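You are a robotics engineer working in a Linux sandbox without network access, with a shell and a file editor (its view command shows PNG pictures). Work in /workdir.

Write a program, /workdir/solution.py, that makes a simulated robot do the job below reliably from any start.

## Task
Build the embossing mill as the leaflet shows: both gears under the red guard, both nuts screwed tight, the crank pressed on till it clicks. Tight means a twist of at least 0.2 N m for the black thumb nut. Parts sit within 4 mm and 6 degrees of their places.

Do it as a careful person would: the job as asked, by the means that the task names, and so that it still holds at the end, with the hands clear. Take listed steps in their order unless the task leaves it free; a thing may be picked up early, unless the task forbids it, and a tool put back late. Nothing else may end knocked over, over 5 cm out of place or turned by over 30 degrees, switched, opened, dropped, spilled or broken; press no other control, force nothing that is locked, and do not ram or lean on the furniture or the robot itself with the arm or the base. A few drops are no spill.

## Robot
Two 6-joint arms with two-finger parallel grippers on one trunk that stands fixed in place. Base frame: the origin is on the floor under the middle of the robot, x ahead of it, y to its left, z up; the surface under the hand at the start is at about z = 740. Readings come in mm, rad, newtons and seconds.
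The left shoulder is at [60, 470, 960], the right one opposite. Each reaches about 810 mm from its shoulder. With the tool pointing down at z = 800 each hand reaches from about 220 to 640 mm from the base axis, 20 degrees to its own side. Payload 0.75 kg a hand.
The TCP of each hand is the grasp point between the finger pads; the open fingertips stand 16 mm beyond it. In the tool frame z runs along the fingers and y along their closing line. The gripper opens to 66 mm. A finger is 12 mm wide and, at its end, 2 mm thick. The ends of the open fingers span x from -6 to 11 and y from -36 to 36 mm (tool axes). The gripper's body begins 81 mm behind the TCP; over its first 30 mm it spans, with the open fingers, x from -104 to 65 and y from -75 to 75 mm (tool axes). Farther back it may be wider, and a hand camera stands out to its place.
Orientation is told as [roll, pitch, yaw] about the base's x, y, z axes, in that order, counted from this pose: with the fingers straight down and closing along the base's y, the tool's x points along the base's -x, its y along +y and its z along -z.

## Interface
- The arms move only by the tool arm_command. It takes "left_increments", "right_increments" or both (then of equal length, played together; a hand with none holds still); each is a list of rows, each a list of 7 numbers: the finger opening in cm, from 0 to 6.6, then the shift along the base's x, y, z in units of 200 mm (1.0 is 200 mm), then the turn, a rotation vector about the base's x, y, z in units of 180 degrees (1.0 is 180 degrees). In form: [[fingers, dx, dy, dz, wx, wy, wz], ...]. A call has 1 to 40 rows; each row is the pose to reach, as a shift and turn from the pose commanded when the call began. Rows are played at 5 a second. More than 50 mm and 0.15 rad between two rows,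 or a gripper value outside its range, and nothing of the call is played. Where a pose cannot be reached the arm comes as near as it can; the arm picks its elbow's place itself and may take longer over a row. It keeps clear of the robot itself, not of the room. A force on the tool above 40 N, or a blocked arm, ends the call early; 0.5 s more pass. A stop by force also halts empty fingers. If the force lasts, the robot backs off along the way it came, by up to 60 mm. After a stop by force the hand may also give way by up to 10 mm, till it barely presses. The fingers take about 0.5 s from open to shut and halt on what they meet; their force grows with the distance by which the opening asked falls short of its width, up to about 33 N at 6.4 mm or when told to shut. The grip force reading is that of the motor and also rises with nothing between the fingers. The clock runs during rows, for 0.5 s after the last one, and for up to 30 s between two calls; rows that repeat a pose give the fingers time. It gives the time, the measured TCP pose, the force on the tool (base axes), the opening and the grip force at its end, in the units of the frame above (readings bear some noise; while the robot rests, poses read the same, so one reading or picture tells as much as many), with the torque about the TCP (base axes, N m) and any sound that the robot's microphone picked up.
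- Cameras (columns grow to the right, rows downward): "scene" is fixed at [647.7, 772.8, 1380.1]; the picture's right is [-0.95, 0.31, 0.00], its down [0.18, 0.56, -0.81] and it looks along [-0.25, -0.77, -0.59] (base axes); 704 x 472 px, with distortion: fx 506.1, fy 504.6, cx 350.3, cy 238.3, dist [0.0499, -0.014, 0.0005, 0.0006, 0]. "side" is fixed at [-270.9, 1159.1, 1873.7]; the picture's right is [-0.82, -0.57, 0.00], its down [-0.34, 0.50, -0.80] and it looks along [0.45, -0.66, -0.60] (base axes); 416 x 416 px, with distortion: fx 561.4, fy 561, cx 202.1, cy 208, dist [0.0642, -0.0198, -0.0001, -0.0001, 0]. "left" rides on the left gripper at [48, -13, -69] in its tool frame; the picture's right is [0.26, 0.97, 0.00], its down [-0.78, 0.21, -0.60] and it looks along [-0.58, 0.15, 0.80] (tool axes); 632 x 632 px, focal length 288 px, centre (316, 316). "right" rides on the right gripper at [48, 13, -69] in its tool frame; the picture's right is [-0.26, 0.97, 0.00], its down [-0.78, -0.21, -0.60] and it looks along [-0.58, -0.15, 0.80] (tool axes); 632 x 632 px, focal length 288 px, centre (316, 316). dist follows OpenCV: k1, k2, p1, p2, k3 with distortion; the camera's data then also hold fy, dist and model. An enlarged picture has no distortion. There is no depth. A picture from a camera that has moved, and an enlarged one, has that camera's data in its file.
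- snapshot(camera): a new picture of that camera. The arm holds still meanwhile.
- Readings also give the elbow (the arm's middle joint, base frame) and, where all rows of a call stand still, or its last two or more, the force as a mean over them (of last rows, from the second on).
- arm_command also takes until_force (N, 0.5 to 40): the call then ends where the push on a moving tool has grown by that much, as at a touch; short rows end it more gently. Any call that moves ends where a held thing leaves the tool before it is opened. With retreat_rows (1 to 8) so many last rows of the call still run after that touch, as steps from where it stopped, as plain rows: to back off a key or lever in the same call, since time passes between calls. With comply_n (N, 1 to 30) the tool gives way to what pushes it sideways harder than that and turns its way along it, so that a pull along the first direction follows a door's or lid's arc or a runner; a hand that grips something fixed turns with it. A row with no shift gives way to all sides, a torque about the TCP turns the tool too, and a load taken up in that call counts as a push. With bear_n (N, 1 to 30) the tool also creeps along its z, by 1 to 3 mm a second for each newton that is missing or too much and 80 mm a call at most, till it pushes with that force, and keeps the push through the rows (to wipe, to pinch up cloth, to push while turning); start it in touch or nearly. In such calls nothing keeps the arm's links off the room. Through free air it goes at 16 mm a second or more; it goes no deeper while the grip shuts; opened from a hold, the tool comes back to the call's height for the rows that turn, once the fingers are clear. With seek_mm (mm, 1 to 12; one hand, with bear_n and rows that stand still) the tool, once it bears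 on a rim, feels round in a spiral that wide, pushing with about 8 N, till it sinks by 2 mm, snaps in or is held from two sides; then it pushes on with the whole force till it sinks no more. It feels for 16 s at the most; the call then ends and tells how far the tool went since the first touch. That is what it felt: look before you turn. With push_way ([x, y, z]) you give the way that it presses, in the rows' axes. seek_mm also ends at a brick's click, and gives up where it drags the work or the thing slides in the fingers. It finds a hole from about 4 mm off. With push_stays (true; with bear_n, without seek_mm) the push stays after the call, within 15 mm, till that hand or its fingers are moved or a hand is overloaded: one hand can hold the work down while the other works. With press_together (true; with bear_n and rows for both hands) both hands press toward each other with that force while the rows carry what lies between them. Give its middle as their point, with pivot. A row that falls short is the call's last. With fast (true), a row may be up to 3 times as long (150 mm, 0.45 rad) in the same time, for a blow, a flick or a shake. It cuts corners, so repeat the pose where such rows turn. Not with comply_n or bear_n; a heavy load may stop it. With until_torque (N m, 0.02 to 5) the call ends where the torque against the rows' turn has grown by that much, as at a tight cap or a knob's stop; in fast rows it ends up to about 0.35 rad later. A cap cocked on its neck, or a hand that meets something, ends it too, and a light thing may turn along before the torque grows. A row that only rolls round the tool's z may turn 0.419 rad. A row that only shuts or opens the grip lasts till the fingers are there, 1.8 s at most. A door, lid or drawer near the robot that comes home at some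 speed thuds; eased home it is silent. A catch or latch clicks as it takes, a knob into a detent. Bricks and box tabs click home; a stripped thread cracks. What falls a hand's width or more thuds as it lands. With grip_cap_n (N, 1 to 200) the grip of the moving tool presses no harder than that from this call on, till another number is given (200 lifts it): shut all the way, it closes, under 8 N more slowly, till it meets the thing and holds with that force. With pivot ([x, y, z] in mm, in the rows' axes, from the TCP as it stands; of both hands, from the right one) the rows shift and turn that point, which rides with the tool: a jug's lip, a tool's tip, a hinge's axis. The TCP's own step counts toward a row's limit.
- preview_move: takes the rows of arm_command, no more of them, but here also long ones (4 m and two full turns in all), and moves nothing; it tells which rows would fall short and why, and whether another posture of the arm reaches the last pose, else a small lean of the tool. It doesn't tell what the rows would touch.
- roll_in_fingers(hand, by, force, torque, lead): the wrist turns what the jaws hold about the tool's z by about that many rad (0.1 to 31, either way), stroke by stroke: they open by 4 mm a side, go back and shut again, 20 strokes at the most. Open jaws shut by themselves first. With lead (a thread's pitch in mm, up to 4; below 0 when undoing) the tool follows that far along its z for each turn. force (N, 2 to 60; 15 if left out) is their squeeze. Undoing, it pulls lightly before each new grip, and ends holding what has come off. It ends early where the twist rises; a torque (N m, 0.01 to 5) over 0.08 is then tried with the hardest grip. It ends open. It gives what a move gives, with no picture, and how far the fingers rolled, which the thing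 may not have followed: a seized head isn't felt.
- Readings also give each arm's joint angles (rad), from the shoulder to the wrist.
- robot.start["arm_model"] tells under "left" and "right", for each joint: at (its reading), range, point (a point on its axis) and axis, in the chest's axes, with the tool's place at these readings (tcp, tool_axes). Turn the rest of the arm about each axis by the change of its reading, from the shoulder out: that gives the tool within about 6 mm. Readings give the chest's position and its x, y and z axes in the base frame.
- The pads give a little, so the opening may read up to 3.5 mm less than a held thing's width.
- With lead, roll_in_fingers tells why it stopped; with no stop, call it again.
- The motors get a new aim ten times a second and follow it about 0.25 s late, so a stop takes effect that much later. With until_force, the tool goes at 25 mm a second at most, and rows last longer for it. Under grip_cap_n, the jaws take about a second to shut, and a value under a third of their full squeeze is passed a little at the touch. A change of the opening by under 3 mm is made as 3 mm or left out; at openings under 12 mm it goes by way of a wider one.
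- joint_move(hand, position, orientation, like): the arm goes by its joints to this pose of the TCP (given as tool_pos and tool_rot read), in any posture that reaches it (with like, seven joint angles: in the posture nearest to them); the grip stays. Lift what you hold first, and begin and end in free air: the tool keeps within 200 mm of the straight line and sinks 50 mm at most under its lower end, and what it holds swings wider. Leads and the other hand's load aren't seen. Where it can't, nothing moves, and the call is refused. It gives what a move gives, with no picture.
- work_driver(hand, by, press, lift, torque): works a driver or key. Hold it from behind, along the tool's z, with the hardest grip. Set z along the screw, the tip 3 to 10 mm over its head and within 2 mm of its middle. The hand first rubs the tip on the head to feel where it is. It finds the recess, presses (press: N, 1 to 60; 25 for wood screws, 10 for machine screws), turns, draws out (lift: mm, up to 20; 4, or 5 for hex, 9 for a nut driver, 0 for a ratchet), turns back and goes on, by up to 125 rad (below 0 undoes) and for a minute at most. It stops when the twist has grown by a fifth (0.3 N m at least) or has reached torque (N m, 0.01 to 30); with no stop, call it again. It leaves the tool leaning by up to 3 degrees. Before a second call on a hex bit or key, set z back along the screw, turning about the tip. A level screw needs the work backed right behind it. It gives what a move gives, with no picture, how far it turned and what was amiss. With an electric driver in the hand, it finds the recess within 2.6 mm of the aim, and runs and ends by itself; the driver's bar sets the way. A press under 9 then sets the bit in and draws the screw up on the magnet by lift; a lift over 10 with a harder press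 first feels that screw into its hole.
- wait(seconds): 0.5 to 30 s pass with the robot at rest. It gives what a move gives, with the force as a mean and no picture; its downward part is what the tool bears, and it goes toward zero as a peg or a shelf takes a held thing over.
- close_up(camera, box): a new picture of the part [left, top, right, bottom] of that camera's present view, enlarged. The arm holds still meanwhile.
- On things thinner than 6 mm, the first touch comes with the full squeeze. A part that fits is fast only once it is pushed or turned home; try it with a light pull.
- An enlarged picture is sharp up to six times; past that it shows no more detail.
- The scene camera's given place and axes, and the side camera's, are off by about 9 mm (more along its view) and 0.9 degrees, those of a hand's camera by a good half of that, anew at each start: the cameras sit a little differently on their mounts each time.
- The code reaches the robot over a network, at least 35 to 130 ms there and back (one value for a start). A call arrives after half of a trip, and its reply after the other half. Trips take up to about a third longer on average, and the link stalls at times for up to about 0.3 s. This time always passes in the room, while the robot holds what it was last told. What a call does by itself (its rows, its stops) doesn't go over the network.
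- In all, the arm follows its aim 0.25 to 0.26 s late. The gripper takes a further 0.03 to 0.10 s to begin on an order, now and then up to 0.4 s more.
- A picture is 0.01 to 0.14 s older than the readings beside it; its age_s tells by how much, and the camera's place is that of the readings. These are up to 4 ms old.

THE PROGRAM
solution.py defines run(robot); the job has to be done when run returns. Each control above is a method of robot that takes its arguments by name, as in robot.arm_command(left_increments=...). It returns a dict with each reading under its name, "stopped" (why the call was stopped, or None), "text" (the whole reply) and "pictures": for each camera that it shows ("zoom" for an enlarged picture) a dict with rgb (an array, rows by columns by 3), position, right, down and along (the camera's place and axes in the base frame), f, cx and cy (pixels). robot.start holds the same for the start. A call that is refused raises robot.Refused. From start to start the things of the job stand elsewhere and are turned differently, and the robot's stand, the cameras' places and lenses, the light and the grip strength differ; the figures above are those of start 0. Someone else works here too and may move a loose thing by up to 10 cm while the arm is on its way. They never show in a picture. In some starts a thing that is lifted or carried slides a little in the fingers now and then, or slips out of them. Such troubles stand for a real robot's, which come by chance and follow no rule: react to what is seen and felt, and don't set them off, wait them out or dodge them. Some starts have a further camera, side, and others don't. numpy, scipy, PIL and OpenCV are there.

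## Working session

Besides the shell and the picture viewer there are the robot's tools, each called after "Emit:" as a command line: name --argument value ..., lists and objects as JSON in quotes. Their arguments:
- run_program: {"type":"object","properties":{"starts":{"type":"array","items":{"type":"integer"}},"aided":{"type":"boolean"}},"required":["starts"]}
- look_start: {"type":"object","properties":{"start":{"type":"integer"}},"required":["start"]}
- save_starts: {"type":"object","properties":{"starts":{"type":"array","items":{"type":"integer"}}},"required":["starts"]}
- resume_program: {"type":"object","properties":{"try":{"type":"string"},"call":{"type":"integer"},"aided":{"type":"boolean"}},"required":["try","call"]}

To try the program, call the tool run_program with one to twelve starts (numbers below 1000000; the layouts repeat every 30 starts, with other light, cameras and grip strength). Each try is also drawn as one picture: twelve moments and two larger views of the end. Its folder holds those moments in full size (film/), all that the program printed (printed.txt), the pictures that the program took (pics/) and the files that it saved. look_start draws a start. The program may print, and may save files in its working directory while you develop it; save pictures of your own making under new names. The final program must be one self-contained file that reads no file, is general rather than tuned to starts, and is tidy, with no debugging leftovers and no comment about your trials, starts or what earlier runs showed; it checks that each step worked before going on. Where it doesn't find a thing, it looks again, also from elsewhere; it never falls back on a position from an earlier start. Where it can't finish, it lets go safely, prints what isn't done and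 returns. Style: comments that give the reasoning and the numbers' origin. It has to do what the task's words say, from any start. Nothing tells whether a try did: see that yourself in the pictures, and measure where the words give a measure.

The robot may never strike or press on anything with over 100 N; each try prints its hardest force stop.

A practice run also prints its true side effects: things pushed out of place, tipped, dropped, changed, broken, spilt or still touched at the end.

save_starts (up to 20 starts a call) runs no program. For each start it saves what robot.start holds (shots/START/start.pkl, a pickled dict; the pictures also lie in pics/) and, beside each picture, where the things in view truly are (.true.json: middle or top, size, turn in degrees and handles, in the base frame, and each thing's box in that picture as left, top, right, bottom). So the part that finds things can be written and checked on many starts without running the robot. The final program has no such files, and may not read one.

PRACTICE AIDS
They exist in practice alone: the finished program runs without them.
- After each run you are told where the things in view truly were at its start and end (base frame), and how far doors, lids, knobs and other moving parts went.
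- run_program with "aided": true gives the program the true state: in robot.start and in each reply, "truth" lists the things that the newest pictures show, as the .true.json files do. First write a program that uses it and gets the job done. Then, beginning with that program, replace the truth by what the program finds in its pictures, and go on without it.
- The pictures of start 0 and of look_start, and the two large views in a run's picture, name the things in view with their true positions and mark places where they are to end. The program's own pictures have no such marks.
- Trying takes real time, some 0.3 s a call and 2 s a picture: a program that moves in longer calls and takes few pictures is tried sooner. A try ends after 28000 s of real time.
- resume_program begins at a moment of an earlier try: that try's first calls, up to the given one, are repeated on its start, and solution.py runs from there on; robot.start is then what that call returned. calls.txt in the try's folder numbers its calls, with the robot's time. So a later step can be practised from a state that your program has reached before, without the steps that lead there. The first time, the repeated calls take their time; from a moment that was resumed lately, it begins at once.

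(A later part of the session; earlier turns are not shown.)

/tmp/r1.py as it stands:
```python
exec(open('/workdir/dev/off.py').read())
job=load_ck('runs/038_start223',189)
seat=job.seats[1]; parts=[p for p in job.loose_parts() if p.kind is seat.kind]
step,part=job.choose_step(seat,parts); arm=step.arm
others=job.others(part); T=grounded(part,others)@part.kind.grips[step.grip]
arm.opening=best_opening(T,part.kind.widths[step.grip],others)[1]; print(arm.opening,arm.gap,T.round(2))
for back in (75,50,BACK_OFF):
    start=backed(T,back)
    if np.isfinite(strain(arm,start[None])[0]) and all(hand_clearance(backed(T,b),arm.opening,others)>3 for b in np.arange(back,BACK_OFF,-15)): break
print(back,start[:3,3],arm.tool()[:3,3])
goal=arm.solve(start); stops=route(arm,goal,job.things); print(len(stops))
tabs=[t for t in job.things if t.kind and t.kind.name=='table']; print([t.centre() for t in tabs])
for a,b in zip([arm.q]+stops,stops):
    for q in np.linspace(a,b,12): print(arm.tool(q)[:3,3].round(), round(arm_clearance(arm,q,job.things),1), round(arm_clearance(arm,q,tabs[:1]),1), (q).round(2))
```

```bash
cd /workdir && sed -i 's/job.seats\[1\]/job.seats[0]/; s/np.linspace(a,b,12)/np.linspace(a,b,6)/' /tmp/r1.py && python3 /tmp/r1.py; cat src/c_models.py | sed -n 60,103p; sed -n 1,200p src/b_shapes.py | grep -n "hand_points" 
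```

```text
34.8 63.5 [[ -0.25   0.97   0.04 559.63]
 [  0.95   0.26  -0.18 376.46]
 [ -0.18  -0.    -0.98 769.73]
 [  0.     0.     0.     1.  ]]
75 [556.44 389.79 843.47] [318.14   2.19 874.04]
1
[array([534.18, 290.58, 772.47]), array([668.38, 270.02, 774.4 ])]
[318.   2. 874.] 14.9 20.0 [ 1.06  0.59  1.34  0.04  1.02 -0.66]
[395.  61. 868.] 18.6 20.0 [ 0.87  0.59  1.36  0.05  1.03 -0.81]
[459. 133. 861.] 20.0 20.0 [ 0.68  0.59  1.39  0.07  1.03 -0.97]
[508. 213. 855.] 20.0 20.0 [ 0.49  0.59  1.41  0.09  1.03 -1.12]
[540. 300. 849.] 20.0 20.0 [ 0.3   0.59  1.43  0.11  1.03 -1.28]
[556. 390. 843.] 20.0 20.0 [ 0.11  0.59  1.46  0.13  1.03 -1.43]
                  cone(9, 9, 2, -7, -3.2)], [cone(3, 3, 2, -7, 3, sides=12)], 1.2),
    'guard': Shape([box((-9.4, 9.4), (-25, 25), (0, 99))],
                   [box((-6.4, 9.4), (-22.1, 22.1), (0, 96.2)), box((-6.4, 40), (-22.1, 22.1), (-30, 96.2), edges=False)], 2.5),
    'table': Shape([box((-29, 29), (-22, 22), (52.8, 60)), box((-11.6, 11.6), (-6.75, 6.75), (0, 52.8))], (), 2.0),
    'crank': crank_shape(),
}

TIP_Z, TIP_X = 16.5, 2.9        # the middle of the fingertips in the tool frame
FULL_GAP = 66.0


def finger_inside(z):
    """The inner faces part toward the hand, so a flat-sided thing is pinched by the tips."""
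    return 0.103 * (TIP_Z - z)


def finger_shape(side):
    def section(x_low, x_high, y_out, z):
        y_in = finger_inside(z)
        return [(x_low, side * y_in, z), (x_high, side * y_in, z), (x_high, side * y_out, z), (x_low, side * y_out, z)]

    sections = [section(-2, 7.8, 1.2, TIP_Z), section(-20.5, 17.7, 25.5, -35), section(-25, 28, 28, -47),
                section(-26, 32, 28, -58), section(-21, 27, 28, -81)]
    return Shape([Solid(a, b) for a, b in zip(sections, sections[1:])], (), 4.0)


def finger_edges():
    """The straight edges of the open fingers' inner faces, their windows and their backs."""
    segments = []
    for side in (1, -1):
        def at(x, z, back=0.0):
            return x, side * (FULL_GAP / 2 + 0.05 + 0.014 * x + finger_inside(z) + back), z

        front, rear, window = at(7.84, TIP_Z), at(-2.03, TIP_Z), at(1.44, -1.06)
        segments += [(front, rear), (rear, at(-24.36, -46)), (front, at(16.71, -30)),
                     (at(7.84, TIP_Z, 1.11), at(16.71, -30, 18.25)), (window, at(-16.75, -52)), (window, at(9.09, -40))]
    return Wire(segments)


FINGERS = {side: finger_shape(side) for side in (1, -1)}
FINGER_EDGES = finger_edges()
# The rail, the motor and wrist, the block on the far side, and the hand camera on its stalk.
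PALM = Shape([box((-24, 30), (-75, 75), (-104, -80)), box((-32, 30), (-32, 32), (-222, -104)),
              box((-105, -32), (-24, 24), (-140, -96)), box((30, 66), (-26, 26), (-94, -66))], (), 6.0)
```

```bash
cd /workdir && for r in runs/03[3-8]*; do grep -B1 "FOUND" $r/log.txt | grep SURVEY | grep -v "\[\]" | sed "s|^|$r |" | cut -c1-120 | head -4; done; cat src/i_planning.py
```

```text
runs/033_start130 95 SURVEY 93 67 ['brass'] cpu 108
runs/034_start169 139 SURVEY 105 67 ['nut'] cpu 126
runs/035_start190 128 SURVEY 110 77 ['table'] cpu 143
runs/035_start205 107 SURVEY 61 54 ['brass'] cpu 79
runs/036_start180 139 SURVEY 133 98 ['table'] cpu 172
runs/036_start205 109 SURVEY 62 56 ['brass'] cpu 84
runs/037_start180 146 SURVEY 135 90 ['table'] cpu 184
runs/037_start199 158 SURVEY 137 63 ['brass', 'nut'] cpu 190
runs/038_start223 643 SURVEY 76 3 ['nut'] cpu 224
runs/038_start223 763 SURVEY 60 0 ['nut'] cpu 285
runs/038_start223 841 SURVEY 44 1 ['nut'] cpu 327
runs/038_start223 936 SURVEY 49 1 ['nut'] cpu 377
runs/038_start229 158 SURVEY 140 104 ['steel', 'crank'] cpu 189
runs/038_start233 109 SURVEY 107 57 ['brass'] cpu 134
# ----------------------------------------------------------------------------------------
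# Choosing grips. A part goes straight to its seat if one grip serves at both ends; if not, it
# is put down on the way, nearer or turned over, and gripped anew. Costs are in units of risk,
# weighed by judgement: one more grip counts 2.
# ----------------------------------------------------------------------------------------

REGRIP = 2.0
BACK_OFF = 30.0         # the last stretch before a grip is straight along the fingers
HAND_HULL = np.vstack([FINGERS[side].corners + Y * side * 20 for side in (1, -1)] + [PALM.corners])


def strain(arm, tools):
    """The cost of working with the tool at these poses; infinite where it cannot."""
    costs = np.full(tools.shape[:-2], np.inf)
    steep = np.argwhere(-tools[..., 2, 2] > np.cos(58 * DEG))
    for first in range(0, len(steep), 4000):        # in lots, to spare memory
        index = tuple(steep[first:first + 4000].T)
        T = tools[index]
        q = np.nan_to_num(arm.solve(T))
        tilt = np.arccos(-T[:, 2, 2].clip(-1, 1))
        # Near full stretch the elbow (bent 1.15 rad at 540 mm, 0.45 at 600) hardly steers the hand.
        cost = 6 * (1.15 - q[:, 2]).clip(0, None) ** 2 + 1.2 * tilt ** 2 + 0.1 * q[:, 3] ** 2 + 0.01 * q[:, 5] ** 2
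        # Far out and low down it is the shoulder's stop that limits the reach, so it is used in full.
        cost += 12 * (q[:, 1] - arm.high[1] + 0.12).clip(0, None)
        fine = (((q > arm.low + 0.1) & (q < arm.high - (0.1, 0.02, 0.1, 0.1, 0.1, 0.1))).all(1)
                & (q[:, 2] > 0.42) & (q[:, 2] < 2.6) & (q[:, 4] > 0.25) & (abs(q[:, 3]) < 1.7))
        hull = HAND_HULL @ np.swapaxes(T[fine, :3, :3], 1, 2) + T[fine, None, :3, 3]
        room = furniture_clearance(hull)
        cost[fine] += 0.04 * (15 - room[:, -len(PALM.corners):].min(1, initial=FAR)).clip(0, None)
        fine[fine] = room.min(1, initial=FAR) > 0
        costs[index] = np.where(fine, cost, np.inf)
    return costs


def backed(T, mm):
    return shifted(T, -mm * T[:3, 2])


def by_the_tips(point, R, tip_x=TIP_X):
    """The tool's pose that has the fingertips at this point."""
    return pose(point, R) @ pose((-tip_x, 0, -TIP_Z))


def lifted(T, d):
    T = T.copy()
    T[..., :3, 3] += d
    return T


def lifting(arm, tools):
    """The strain of taking a thing up, or putting it down, at these poses."""
    return np.maximum(strain(arm, tools), strain(arm, lifted(tools, UP * 40)))


def crowding(room):
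    """The cost of passing things by so little; the hand's place is good to about 1.5 mm."""
    return np.inf if room < 0.5 else 0.12 * max(4.5 - room, 0) ** 2


def best_opening(T, width, things):
    """(cost, opening) for coming in to a grip: wide is surer, unless it is crowded."""
    options = []
    for spare, cost in ((14, 0.0), (7, 0.4)):
        gap = min(width + spare, FULL_GAP)
        room = hand_clearance(T, gap, things)
        for back in (12, BACK_OFF) if room > 0.5 else ():
            room = min(room, hand_clearance(shifted(T, -back * T[:3, 2]), gap, things))
        options.append((cost + crowding(room), gap))
        if options[0][0] < 0.4:
            break
    return min(options)


def grounded(thing, things):
    """Its pose, lifted out of the mat or table into which the readings' errors may have sunk it."""
    corners = thing.corners()
    sunk = -clearance(corners, np.zeros(len(corners)), [other for other in things if not other.kind])
    return shifted(thing.T, UP * np.clip(sunk, 0, 5))


def likeness(tools, failures):
    """The cost of turning the hand as in an attempt that failed: 1, and half of it 17 degrees off."""
    return sum(np.exp(8 * ((tools[..., :3, :3] * R).sum((-1, -2)) - 3)) for R in failures)


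def pick_costs(arm, thing, things):
    kind = thing.kind
    tools = grounded(thing, things) @ kind.grips
    costs = lifting(arm, tools) + kind.costs
    costs[np.isinf(strain(arm, lifted(tools, -BACK_OFF * tools[:, :3, 2])))] = np.inf
    for g in np.flatnonzero(costs < np.inf):
        costs[g] += best_opening(tools[g], kind.widths[g], things)[0]
    return costs + likeness(tools, thing.failed)


def leaning_strain(arm, tools):
    """Leaned toward the robot, the camera can come down behind the edge of its stand."""
    eyes = apply_each(tools, arm.mount[:3, 3])
    sights = eyes[..., None, :] + (tools[..., :3, 3] - eyes)[..., None, :] * np.linspace(0, 0.6, 7)[:, None] - 15 * UP
    return 0.3 * strain(arm, tools) + 0.1 * (12 - furniture_clearance(sights).min(-1)).clip(0, None)


def seat_costs(arm, seat, base, things):
    """For each grip the least cost of fitting the part, and the part's pose in the mill for it."""
    kind = seat.kind
    goals = np.array([seat.T @ pose(R=R) for R in kind.turns])
    out = base[:3, :3] @ seat.way
    tools = lifted((base @ goals)[:, None] @ kind.grips, out * seat.early)
    costs = 1.5 * np.maximum(strain(arm, tools), strain(arm, lifted(tools, base[:3, :3] @ seat.outset - out * seat.early)))
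    if kind.name == 'nut':
        costs[tools[..., 2, 2] > -0.999] = np.inf
        costs += 0.3 * (np.nan_to_num(arm.solve(tools))[..., 5] * arm.sign + 1).clip(0, None)     # room for a first stroke
    if seat.foot:
        # From outside, the camera sees down the part's side, and so where its foot is.
        sight = unit(apply_each(tools, arm.mount[:3, 3]) - (base @ seat.T)[:3, 3])
        costs += 3 * (0.45 - sight @ base[:3, :3] @ seat.outward).clip(0, None)
        costs += np.minimum(*(leaning_strain(arm, (base @ seat.leaning(side) @ goals)[:, None] @ kind.grips) for side in seat.sides))
    costs += 0.5 * likeness(tools, seat.failed)
    known = {}
    for s, g in np.argwhere(costs < np.inf):
        key = tuple(tools[s, g].round(2).ravel())
        if key not in known:
            known[key] = crowding(hand_clearance(tools[s, g], kind.widths[g] + 5, things) + 1)
        costs[s, g] += known[key] + kind.costs[g]
    return costs.min(0), goals[costs.argmin(0)]


def lying_places(kind, spots):
    return [kind.resting(down, k * np.pi / 8, (*spot, TABLE_Z)) for spot in spots for down in kind.stands for k in range(16)]


def free_spots(arms, things, radius):
    """Bare places on the table for a part: a few for each arm, and one that both can reach."""
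    ground = Ground(things)
    grid = np.stack(np.meshgrid(np.arange(270, 560, 10.0), np.arange(-450, 451, 10.0)), -1).reshape(-1, 2)
    room = ground.room(grid) * on_table(grid, things)
    grid, room = grid[room > radius + 12], room[room > radius + 12]
    reach = [np.linalg.norm(grid - arm.shoulder[:2], axis=1) for arm in arms]
    spots = []
    for miss, count in [(abs(r - 400) / 4, 4) for r in reach] + [(np.maximum(*reach), 1)]:
        merit = np.minimum(room, 110) - miss
        for _ in range(count if len(grid) else 0):
            spots.append(grid[merit.argmax()])
            merit = np.where(np.linalg.norm(grid - spots[-1], axis=1) < 70, -np.inf, merit)
    return spots


class Step:
    """Which arm takes the part by which grip, and the pose to bring it to."""

    def __init__(self, cost, arm, grip, goal, final):
        self.cost, self.arm, self.grip, self.goal, self.final = cost, arm, grip, goal, final


def plan(arms, thing, seat, base, things, keep_free=()):
    """The first step of the cheapest way to its seat (without one: to a free spot), or None."""
    kind, others = thing.kind, [other for other in things if other is not thing]
    picks = np.array([pick_costs(arm, thing, others) for arm in arms])
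    best = None
    if seat:
        ends, goals = map(np.array, zip(*[seat_costs(arm, seat, base, others) for arm in arms]))
        a, g = np.unravel_index((picks + ends).argmin(), picks.shape)
        best = Step(picks[a, g] + ends[a, g], arms[a], g, goals[a, g], True)
    places = lying_places(kind, free_spots(arms, others + list(keep_free), kind.shape.radius))
    if places and not (best and best.cost < REGRIP + 0.5):
        lots = np.reshape(places, (-1, 16, 1, 4, 4))
        stages = np.array([np.vstack([lifting(arm, lot @ kind.grips) for lot in lots]) for arm in arms]) + kind.costs
        checked = np.zeros(stages.shape, bool)
        for _ in range(300):
            # Backward from the seat: the cost of all that is left once the part lies at each place.
            left, chains = ends if seat else np.zeros_like(picks), []
            for _ in range(3 if seat else 1):
                onward = stages + left[:, None]
                lying = onward.min((0, 2)) + REGRIP
                chains.append((onward, stages + lying[:, None]))
                left = chains[-1][1].min(1)
            totals = np.array([picks + down.min(1) for _, down in chains])
            k, a, g = np.unravel_index(totals.argmin(), totals.shape)
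            if not totals[k, a, g] < (best.cost if best else np.inf):
                break
            step = Step(totals[k, a, g], arms[a], g, places[chains[k][1][a, :, g].argmin()], False)
            used = []
            for onward, down in chains[k::-1]:
                p = down[a, :, g].argmin()
                used.append((a, p, g))
                a, g = np.unravel_index(onward[:, p].argmin(), picks.shape)
                used.append((a, p, g))
            # Room for the hand takes long to work out, so only the grips of this series get it.
            hoped = step.cost
            for a, p, g in {index for index in used if not checked[index]}:
                extra = best_opening(places[p] @ kind.grips[g], kind.widths[g], others)[0]
                checked[a, p, g] = True
                stages[a, p, g] += extra
                step.cost += extra
            best = step if not best or step.cost < best.cost else best
            if best.cost < hoped + 0.4:
                break
    return best if best and best.cost < np.inf else None
```

```bash
cd /workdir && awk '$1>=1020 && $1<=1300' runs/038_start229/log.txt | grep -vE "flip|travel|settle" | cut -c1-165 | head -150
```

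```text
1021 see crank 0.47 189 [-0.1  0.2  0.5] [ 0.1 -0.9 -0.2] [ 553.6 -470.9  755.5] #364
1024 gap 19.2 20.0 
1026 held 0.54 10 [ 0.7 -0.3 -0.7] [-0.7 -0.2  1.3] 19.2 #365
1028 held 0.54 0 [ 0.1  0.2 -1.0] [-0.9 -2.3  0.1] 19.2 #366
1029 base 0.79 93 #367
1029 room 0.35 0.3 
1031 held 0.55 0 [ 0.2  0.1 -0.3] [-0.3  0.2 -0.3] 19.2 #368
1031 local 0.77 86 [-0.9  0.3 -0.3] #369
1031   HOVER [ 0.0 -1.7 -1.6] over entry 4.74 left 16.74 [-0.7 -0.5  0.6] [ 1.2  1.4 -2.4] 
1033 held 0.55 0 [ 0.1  0.1 -0.5] [-0.6 -0.2 -0.1] 19.2 #370
1033 local 0.83 89 [-0.6  0.3 -0.3] #371
1033   HOVER [ 0.0 -1.2 -1.2] over entry 3.18 left 15.18 [-0.9  0.1  0.3] [ 2.6  3.3 -2.2] 
1035 held 0.54 0 [-0.0 -0.0  0.2] [ 0.1  0.1 -0.0] 19.2 #372
1035 local 0.79 90 [-0.8  0.3 -0.3] #373
1035   HOVER [0.0 0.4 0.1] over entry 4.07 left 16.07 [ 0.2 -0.3  0.0] [-2.8 -2.9 -3.3] 
1037 held 0.54 0 [-0.0 -0.0  0.5] [ 0.2 -0.3 -0.3] 19.0 #374
1037 local 0.77 99 [-0.6  0.4 -0.4] #375
1037   DOWN [ 0.0  0.8 -3.4] over entry -1.29 left 10.71 [ 0.0 -0.4  0.1] [-3.4 -9.6 -1.8] 
1039 held 0.52 0 [-0.0 -0.0  0.0] [ 0.0 -0.1  0.0] 19.0 #376
1039 local 0.74 96 [-0.6  0.3 -0.6] #377
1039   HOVER [ 0.0  0.4 -1.8] over entry 3.71 left 15.71 [-0.1 -0.0 -0.2] [ 0.1  0.5 -1.8] 
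1041 held 0.54 0 [ 0.0  0.0 -0.2] [-0.2 -0.1 -0.0] 19.0 #378
1041 local 0.78 91 [-0.7  0.3 -0.4] #379
1041   HOVER [ 0.0  1.0 -1.0] over entry 3.88 left 15.88 [-0.1 -0.0  0.2] [ 4.7  3.1 -2.5] 
1043 held 0.54 0 [-0.1 -0.0  0.3] [0.3 0.2 0.1] 19.0 #380
1043 local 0.8 90 [-0.8  0.1 -0.4] #381
1043   HOVER [ 0.0 -0.3 -0.9] over entry 2.62 left 14.62 [ 0.2 -0.3 -0.1] [ 6.3  5.7 -2.4] 
1045 held 0.53 0 [ 0.0  0.0 -0.2] [-0.1 -0.2 -0.0] 19.0 #382
1045 local 0.78 91 [-0.5  0.3 -0.4] #383
1045   HOVER [ 0.0 -0.7 -0.7] over entry 3.55 left 15.55 [-0.2  0.1  0.0] [ 6.3  5.1 -1.5] 
1047 held 0.54 0 [-0.0 -0.0  0.2] [0.3 0.1 0.0] 19.0 #384
1047 local 0.79 92 [-0.5  0.5 -0.4] #385
1047   DOWN [ 0.0  0.3 -1.7] over entry -1.39 left 10.61 [-0.1 -0.9  0.1] [-2.0 -6.9 -2.0] 
1048     SAID arm_command the right tool went since the first touch: [-4.0, 8.9, -1.0] | stopped in row 2 (right hand): it sank and bears again, or is held from two 
1050 held 0.18 10 [3.0 0.4 2.5] [ 0.1 -2.2 -1.6] 17.8 #386
1050 FIT it does not show in the fingers 
1051 SETBACK it does not show in the fingers  @fill>bring>fit>insert>enter>measure
1054 held 0.43 10 [-2.6  0.2 15.4] [ -1.6 -28.6  -0.1] 17.8 #387
1054 SETBACK out of reach  @take_stock>free_hand>set_aside>put_down>follow
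1057 held 0.31 10 [ 0.5  0.3 -0.9] [-0.4  0.1 -0.5] 17.8 #388
1062 see crank 0.54 200 [-7.9  3.8  1.0] [-1.2  7.8  0.8] [ 296.2 -197.6  748.3] #389
1062 PLAN crank 1.32 right True [ 292.1 -236.7  749.9] [61.0  0.0 80.4] 
1064 see crank 0.58 216 [1.2 1.9 0.9] [ 2.4 -6.6  0.4] [ 297.4 -195.7  749.2] #390
1066 see crank 0.54 215 [ 0.4  0.4 -0.6] [-1.4 -1.3 -0.4] [ 297.8 -195.3  748.7] #391
1068 gap 19.2 20.0 
1070 held 0.58 10 [ 0.7 -0.4 -0.2] [0.1 0.0 0.9] 19.2 #392
1072 held 0.51 0 [ 0.6  0.1 -2.1] [-0.8 -0.8  0.7] 19.2 #393
1073 base 0.8 95 #394
1073 room 0.46 1.44 
1075 held 0.53 0 [ 0.2  0.2 -0.4] [-0.6  0.0 -0.3] 19.2 #395
1075 local 0.82 119 [-0.0  0.7  0.1] #396
1075   HOVER [ 0.0 -0.2 -0.3] over entry 4.21 left 16.21 [-0.6 -0.5  0.4] [ 1.4  2.0 -2.5] 
1077 held 0.55 0 [ 0.2  0.1 -0.8] [-1.1 -1.9 -0.4] 19.2 #397
1077 local 0.82 124 [ 0.1  0.8 -0.1] #398
1077   DOWN [ 0.0  1.0 -2.9] over entry -1.19 left 10.81 [-1.4  0.6  0.5] [-1.2 -9.2 -0.9] 
1079 held 0.53 0 [ 0.1  0.1 -0.3] [-0.3 -0.1 -0.1] 19.2 #399
1079 local 0.83 110 [0.2 0.6 0.0] #400
1079   HOVER [ 0.0  0.4 -1.0] over entry 3.63 left 15.63 [-0.4 -0.1  0.1] [-0.7 -4.1 -2.8] 
1081 held 0.54 0 [ 0.1  0.0 -0.2] [-0.2 -0.1 -0.1] 19.2 #401
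1081 local 0.83 111 [-0.0  0.5  0.2] #402
1081   HOVER [ 0.0 -0.0 -1.1] over entry 3.25 left 15.25 [-0.1  0.1  0.0] [ 1.3  2.8 -1.5] 
1083 held 0.54 0 [ 0.0  0.0 -0.2] [-0.1 -0.1 -0.1] 19.2 #403
1083 local 0.85 113 [0.3 0.5 0.3] #404
1083   HOVER [ 0.0  0.8 -0.4] over entry 4.08 left 16.08 [0.0 0.1 0.0] [ 1.0  2.2 -2.3] 
1085 held 0.52 0 [-0.1 -0.1  0.5] [ 0.1 -0.0  0.1] 19.2 #405
1085 local 0.84 115 [0.3 0.6 0.1] #406
1085   DOWN [ 0.0  0.8 -2.4] over entry -0.83 left 11.17 [-0.2 -0.8 -0.4] [ -2.6 -10.1  -1.7] 
1086     SAID arm_command the right tool went since the first touch: [1.8, 7.2, -0.2] | stopped in row 2 (right hand): it sank and bears again, or is held from two s
1088 held 0.52 10 [ 0.0  0.5 10.0] [ -0.2 -33.2  -2.0] 18.8 #407
1088 local 0.79 114 [0.3 0.7 0.2] #408
1088   FELT [  0.0   7.7 -10.9] over entry -8.86 left 3.14 [-0.0 26.0 17.7] [ 0.2 -1.7 -3.2] 
1089     SAID arm_command stopped in row 5 (right hand): the force on the tool passed its limit at 40 N (the readings are from after the stop); the commanded pose is
1090 held 0.38 10 [-0.8  0.5  1.4] [-0.0  3.5 -3.5] 17.8 #409
1090 local 0.26 41 [1.2 0.1 0.8] #410
1091 base 0.66 91 #411
1091    SURPRISE 93.51 0.66 
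1091   LOWERED [  0.0   8.3 -10.7] over entry -0.24 left 11.76 [0.3 6.4 5.4] [-0.6  3.9  5.2] 
1092     SAID arm_command stopped in row 6 (right hand): the force on the tool passed its limit at 40 N (the readings are from after the stop); the commanded pose is
1093 held 0.37 10 [ 0.1  0.0 -0.1] [-0.2  0.2 -0.1] 17.8 #412
1093 local 0.78 16 [0.8 0.0 0.5] #413
1093   LOWERED [ 0.0  1.5 -1.9] over entry 1.44 left 13.44 [-1.1 -1.5 -0.4] [0.2 8.3 3.9] 
1094     SAID arm_command the right tool went since the first touch: [-1.7, 1.2, 1.1] | stopped in row 2 (right hand): the force on the tool passed its limit at 40 N
1096 held 0.37 10 [ 0.2  0.0 -0.6] [-0.3 -0.0  0.5] 17.8 #414
1096 local 0.0 0 [-0.0 -0.0  0.0] #415
1097 base 0.64 63 #416
1097   FELT [ 0.0 -1.9 -0.4] over entry 0.65 left 12.65 [-4.6 -3.2 -3.0] [-1.9 -4.7 -1.9] 
1098     SAID arm_command stopped in row 6 (right hand): the force on the tool passed its limit at 40 N (the readings are from after the stop); the commanded pose is
1099 held 0.43 3 [-2.0  0.7  0.8] [-5.2 -9.0  0.4] 17.8 #417
1099 local 0.78 11 [0.0 0.3 0.3] #418
1099   LOWERED [ 0.0  1.0 -2.7] over entry -0.4 left 11.6 [-4.9  6.6  2.2] [-0.9  5.7  3.3] 
1099 FIT it sticks on its way in 
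1100 SETBACK it sticks on its way in  @fill>bring>fit>insert>lower
1103 held 0.32 10 [ 1.0  0.4 -2.3] [-1.4  0.1 -0.6] 17.8 #419
1108 see crank 0.53 226 [-0.5  2.0 -2.9] [-2.8 -0.6 -2.5] [ 309.8 -273.1  744.2] #420
1108 PLAN crank 2.46 right True [ 288.9 -306.4  745.5] [61.0  0.0 80.4] 
1110 see crank 0.53 218 [3.2 1.5 2.7] [ 2.6  1.2 -0.6] [ 313.0 -271.6  746.8] #421
1112 see crank 0.5 214 [-0.7  0.4  1.9] [ 0.5 -0.3 -0.2] [ 312.3 -271.2  748.8] #422
1114 gap 19.2 20.0 
1116 held 0.59 10 [-0.8 -0.1 -1.1] [-0.3 -0.8  0.3] 19.2 #423
1118 held 0.59 0 [ 0.2  0.2 -0.4] [-0.5  0.1 -0.1] 19.2 #424
1119 base 0.75 80 #425
1119 room 0.38 0.39 
1121 held 0.58 0 [ 0.3  0.2 -0.4] [-0.5  0.0 -0.3] 19.2 #426
1121 local 0.83 83 [-0.6  1.3 -1.7] #427
1121   HOVER [ 0.0 -0.8  0.6] over entry 4.37 left 16.37 [-0.2 -0.2  0.2] [-2.5 -1.9 -2.4] 
1123 held 0.57 0 [ 0.1  0.1 -0.5] [-0.4 -0.2 -0.1] 19.2 #428
1123 local 0.82 83 [-0.4  1.1 -1.7] #429
1123   HOVER [ 0.0 -1.1 -0.5] over entry 4.55 left 16.55 [-0.5  0.1  0.1] [ 4.1  4.9 -2.6] 
1125 held 0.58 0 [ 0.1  0.1 -0.5] [-0.4 -0.3 -0.1] 19.2 #430
1125 local 0.81 86 [-0.4  1.1 -1.7] #431
1125   HOVER [ 0.0  0.4 -0.8] over entry 4.41 left 16.41 [-0.4  0.1 -0.0] [ 4.9  5.0 -2.7] 
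1127 held 0.58 0 [ 0.1  0.1 -0.3] [-0.3 -0.1 -0.1] 19.2 #432
1127 local 0.83 79 [-0.5  1.2 -1.5] #433
1127   HOVER [ 0.0 -0.7 -0.9] over entry 3.4 left 15.4 [-0.2 -0.0  0.1] [ 4.8  4.5 -3.4] 
1129 held 0.58 0 [ 0.1  0.1 -0.4] [-0.1 -0.9 -0.2] 19.2 #434
1129 local 0.82 94 [-0.4  1.2 -1.7] #435
1129   DOWN [0.0 1.5 1.9] over entry -1.4 left 10.6 [-0.2  0.4 -0.4] [-2.3 -9.3  2.5] 
1131 held 0.58 0 [-0.1 -0.0  0.2] [0.2 0.1 0.1] 19.2 #436
1131 local 0.82 77 [-0.7  1.2 -1.3] #437
1131   HOVER [0.0 0.1 1.7] over entry 2.94 left 14.94 [0.5 0.0 0.2] [-1.2  0.0 -2.1] 
1133 held 0.58 0 [ 0.1  0.1 -0.4] [-0.4 -0.2 -0.2] 19.2 #438
1133 local 0.81 74 [-0.7  1.1 -1.8] #439
1133   HOVER [ 0.0 -0.7 -0.7] over entry 3.67 left 15.67 [-0.5  0.1  0.1] [ 7.8  7.1 -1.9] 
1135 held 0.57 0 [-0.0  0.0  0.1] [0.1 0.1 0.0] 19.2 #440
1135 local 0.82 74 [-0.5  0.8 -1.5] #441
1135   HOVER [ 0.0 -1.7 -0.2] over entry 3.17 left 15.17 [-0.0 -0.3  0.0] [ 1.2  1.8 -3.1] 
1137 held 0.58 0 [ 0.0 -0.0 -0.0] [-0.1 -0.0 -0.0] 19.2 #442
1137 local 0.8 86 [-0.5  1.0 -1.6] #443
1137   HOVER [0.0 1.2 0.6] over entry 3.22 left 15.22 [ 0.0  0.2 -0.0] [ 6.5  5.9 -1.4] 
1139 held 0.56 0 [ 0.0  0.0 -0.1] [-0.1  0.0 -0.0] 19.2 #444
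1139 local 0.83 70 [-0.5  1.0 -1.5] #445
1139   HOVER [ 0.0 -0.2 -1.3] over entry 4.38 left 16.38 [-0.1 -0.0  0.1] [ 5.7  5.5 -2.4] 
1141 held 0.58 0 [-0.1 -0.1  0.3] [0.3 0.1 0.1] 19.2 #446
1141 local 0.82 75 [-0.5  1.0 -1.5] #447
1141   HOVER [ 0.0 -0.2  1.1] over entry 3.44 left 15.44 [0.4 0.0 0.1] [ 3.8  3.9 -1.2] 
1143 held 0.58 0 [-0.0 -0.1  0.1] [ 0.1 -0.1  0.0] 19.2 #448
1143 local 0.81 85 [-0.3  1.3 -1.7] #449
1143   DOWN [ 0.0 -0.4 -1.0] over entry -0.57 left 11.43 [-0.5 -0.7  0.1] [-2.5 -6.8 -1.5] 
1144     SAID arm_command the right tool went since the first touch: [-1.6, 6.7, 3.0] | stopped in row 2 (right hand): it sank and bears again, or is held from two s
1146 held 0.54 3 [ 4.2 -0.4 -5.4] [ -0.0 -26.5  -0.3] 18.8 #450
1146 local 0.75 120 [-0.8  1.2 -1.6] #451
1146   FELT [0.0 2.6 6.6] over entry -2.3 left 9.7 [  0.8  21.8 -12.3] [-2.4 -2.3 -4.6] 
1148 held 0.5 0 [-0.3 -0.5 -1.0] [ 0.3 -1.5  1.0] 19.0 #452
1148 local 0.79 25 [-0.8  0.1 -0.6] #453
1148   HOVER [0.0 3.5 2.5] over entry 4.79 left 16.79 [ 0.5  1.0 -1.3] [13.0 13.0  4.5] 
1150 held 0.51 0 [-0.1 -0.0  0.2] [ 0.2 -0.0  0.1] 19.0 #454
1150 local 0.81 20 [-0.7 -0.0 -0.7] #455
1150   HOVER [0.0 2.2 1.5] over entry 6.65 left 18.65 [ 0.2 -0.2 -0.1] [ -3.5 -10.0  -1.8] 
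1152 held 0.52 0 [-0.2  0.0  0.7] [ 0.9 -0.1  0.3] 19.0 #456
1152 local 0.83 23 [-0.8  0.1 -0.6] #457
```

```bash
cd /workdir && cat src/m_fitting.py
```

```text
# ----------------------------------------------------------------------------------------
# Fitting a held part. One picture shows both the part and the mill, so their relative pose is
# known to about 0.2 mm. The arm itself lands within 1 to 2 mm; what is left of that is taken
# up by the parts' chamfers or by feeling round.
# ----------------------------------------------------------------------------------------

BEARING_N = 4.5     # the arm gives 1 mm a newton, so this keeps a part down through its misses


class Fitting:
    """Heights count from the seat, against the way in which the part goes in."""

    def __init__(self, hands, arm, seat, goal):
        self.hands, self.arm, self.seat, self.goal = hands, arm, seat, goal
        self.thing = arm.held
        self.part, self.height = shifted(goal, seat.outset), seat.rise + 25
        hands.travel(arm, hands.base.T @ self.part @ inv(arm.hold))
        self.outset = arm.q
        hands.see_held(arm)
        hands.check_base(arm)
        self.mill = hands.base.T        # as this hand's readings have it just here
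        last = self.tool(shifted(goal, seat.way * seat.early))
        note('room', strain(arm, last[None])[0], hand_clearance(last, arm.gap, hands.others(self.thing)))
        if strain(arm, last[None])[0] == np.inf or hand_clearance(last, arm.gap, hands.others(self.thing)) < -4:
            raise Setback('it sits too badly in the fingers')

    def tool(self, part):
        return self.mill @ part @ inv(self.arm.hold)

    def move(self, parts):
        """Takes the part through these poses in the mill."""
        return self.arm.follow(self.arm.solve(np.array([self.tool(part) for part in parts])))

    def go(self, *heights):
        return self.move([shifted(self.goal, self.seat.way * h) for h in heights])

    def measure(self, tag=''):
        """Sees where the part is in the mill. Gives its height."""
        hands, arm, seat, B = self.hands, self.arm, self.seat, self.hands.base.T
        shape = self.thing.shape
        front = shape.corners[shape.corners @ seat.way < shape.low @ seat.way + 20]
        entry = apply(B @ shifted(self.goal, seat.way * seat.rise), front)
        view = close_view(arm, np.vstack([entry, apply(arm.tool() @ arm.hold, shape.corners)]), 18)
        if not hands.see_held(arm, view):
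            raise Setback('it does not show in the fingers')
        lever = carry(B[:3, 3] - entry.mean(0))
        fit = refine(hands.base.shape, B, lever @ spread(1.2, 0.25) @ lever.T, view.camera(), view,
                     hands.in_the_way(view, hands.base))
        note('local', fit.score, fit.count, apply(fit.T @ inv(B), entry.mean(0)) - entry.mean(0), show=(view, hands.base.shape, inv(view.camera()) @ fit.T))
        if fit.score < 0.42:
            hands.check_base(arm)
        self.mill = fit.T if fit.score > 0.42 else hands.base.T
        self.part = inv(self.mill) @ arm.tool() @ arm.hold
        off = change(self.goal, self.part)
        self.height = off[:3] @ seat.way
        self.aside = off[:3] - self.height * seat.way
        note('  ' + tag, self.aside, 'over entry', self.height - seat.rise, 'left', self.height, off[3:] / DEG, arm.force)
        return self.height

    def feel(self):
        """Bears lightly on the rim and feels round for the opening."""
        arm = self.arm
        rows = [[arm.opening / 10, 0, 0, 0, 0, 0, 0]] * 2
        arm.read(arm.robot.arm_command(**{arm.name + '_increments': rows}, bear_n=4, seek_mm=2,
                                       push_way=list(-self.mill[:3, :3] @ self.seat.way)))
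        arm.rest()

    def hover(self):
        """Steps anew, from just outside the rim, till the part is lined up."""
        rim = self.seat.rise
        for tries in range(8):
            first = np.clip(self.height + 1.5, rim + 5, rim + 15)
            self.go(first, *np.linspace(first, rim + 3.5, 4))
            aimed = self.arm.solve(self.tool(shifted(self.goal, self.seat.way * (rim + 3.5))))
            if self.measure('HOVER') > rim + 0.5:
                self.arm.retrim(aimed)
                if abs(self.aside).max() < self.seat.play * (1 + tries / 6):
                    return

    def enter(self, depth):
        """Gets the part `depth` past the rim at which it first can touch."""
        rim = self.seat.rise
        for tries in range(6):
            self.hover()
            self.go(*np.arange(self.height - 1.5, rim - depth - 3, -1.5), rim - depth - 3)
            if self.measure('DOWN') < rim - depth:
                return
            if tries % 2 and self.seat.kind.name != 'nut':      # feeling round would cock a nut on its thread
                self.feel()
                if self.measure('FELT') < rim - depth:
                    return
        raise Setback('it does not go in')

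    def lower_corner(self, side):
        """Where the foot's low corner is, and how far beyond its seat to that side, outward, and over the rim."""
        seat = self.seat
        at = apply(self.part @ inv(self.goal), seat.corner(side))
        return apply(self.mill, at), np.array([side, seat.outward, UP]) @ (at - seat.corner(side) - UP * seat.rise)

    def poise(self, side, offset):
        """Leans the part, with its low corner 5 mm over the socket and 4 mm within its walls."""
        def leaned(height):
            return shifted(self.seat.leaning(side, 1, 4, height) @ self.goal, offset)

        for tries in range(5):
            start, way = self.part, change(self.part, leaned(10))
            self.move([nudge(start, way * t + np.r_[UP * 12 * t * (1 - t), 0, 0, 0]) for t in np.arange(1, 7) / 6]
                      + [leaned(7), leaned(5)])
            aimed = self.arm.solve(self.tool(leaned(5)))
            self.measure('LEANED')
            self.arm.retrim(aimed)
            miss = apply((self.part - leaned(5)) @ inv(self.goal), self.seat.corner(side))
            note('     corner', offset, miss, (self.arm.q - aimed) * 1000)
            if abs(miss[:2]).max() < 1.6 + 0.2 * tries:
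                break
        self.move([leaned(height) for height in (3, 1, -1, -3, -4)])

    def hook(self, side):
        """Bears down on the dipped corner and draws it to both walls, aiming 2 mm beyond them.
        False if it is not in the socket. A corner on the deck reads up to 1.2 mm below it."""
        R, drawn = self.mill[:3, :3], False
        self.arm.resistance = UP * BEARING_N
        for _ in range(5):
            self.measure('HOOK')
            point, (along, out, over) = self.lower_corner(side)
            note('     low', np.array([along, out, over]))
            if over > -1.2 and max(along, out) > -0.5:
                return False
            if drawn and (over < -4.5 or (over < -2.2 and min(along, out) > -1.5)):
                break
            drawn = over < -1.2
            self.arm.sway(point, [-1.5 * UP] + [R @ self.seat.outward * (2 - out), R @ side * (2 - along)] * int(drawn))
        return drawn

    def tip_in(self):
        """The sockets have sharp rims and only 0.3 mm of play. So the part is leaned till one
        corner of its foot hangs 3 mm lower than the next, that corner is dipped in and drawn into
        the socket's own, and the part is stood up as it sinks. This forgives 3 mm each way."""
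        arm, seat, others = self.arm, self.seat, self.hands.others(self.thing)

        def cost(side):
            T = self.tool(seat.leaning(side) @ self.goal)
            away = self.mill[:3, :3] @ side @ (T[:3, 3] - arm.shoulder) > 0     # reaching out, the hand tends to rise
            return 3 * leaning_strain(arm, T[None])[0] + crowding(hand_clearance(T, arm.gap, others)) + 0.3 * away

        def stand_up(*steps):
            self.move([shifted(seat.leaning(side, *step) @ self.goal, offset * swing) for step in steps])

        side = min(seat.sides, key=cost)
        note('side', side, cost(side), cost(-side))
        # Pictures tell least well how far the part has swung between the fingers, so later
        # tries aim to one side and the other.
        swing = unit(np.cross((self.goal @ inv(arm.hold))[:3, 1], UP))
        for offset in (0, 0, 0, 2.5, -2.5):
            self.poise(side, offset * swing)
            hooked = self.hook(side)
            if hooked:
                arm.resistance = BEARING_N * (UP - 0.4 * self.mill[:3, :3] @ (seat.outward + side))
                stand_up(*[(share, -1, 5 * share - 8.5) for share in np.arange(0.9, 0.25, -0.1)])
            arm.resistance = np.zeros(3)
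            if hooked and self.measure('TIPPED') < seat.rise - 3 and norm(self.aside) < 3.5:
                stand_up((0.2, 0, -9), (0.1, 0, -11), (0, 0, -12), (0, 0, -13.5))
                self.measure('STOOD')
                return
        raise Setback('it does not go in')

    def lower(self, height):
        """Slides it on, a little farther than `height`, since the arm is soft."""
        for tries in range(3):
            if tries == 2 and self.height > height + 4:
                self.feel()
                self.measure('FELT')
            if self.height > height + 1.5:
                self.go(*np.linspace(self.height, height - 2, int((self.height - height) / 6) + 3)[1:])
                self.measure('LOWERED')
        if self.height > height + 6:
            raise Setback('it sticks on its way in')

    def insert(self):
        name = self.seat.kind.name
        if name == 'nut':
            return self.enter(1.5)      # as far as the stud's tapered end lets it go without turning
        if self.seat.foot:
            self.tip_in()
        else:
            self.enter(4.5)             # resting on a chamfer, it can be nearly 4 mm down
        if name in ('steel', 'brass'):
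            self.lower(22)              # the drum is lined up anew before it sinks between the bearings
        return self.lower(self.seat.early)

    def back_out(self):
        """Straight out, as far as the arm can follow, and then to where the fitting began."""
        arm, mm = self.arm, max(self.seat.rise + 12 - self.height, 0)
        arm.resistance = np.zeros(3)
        out = arm.line(shifted(arm.tool(), self.mill[:3, :3] @ self.seat.way * mm), 8.0)
        arm.follow(np.vstack([out[~np.isnan(out).any(1)], self.outset]))
```

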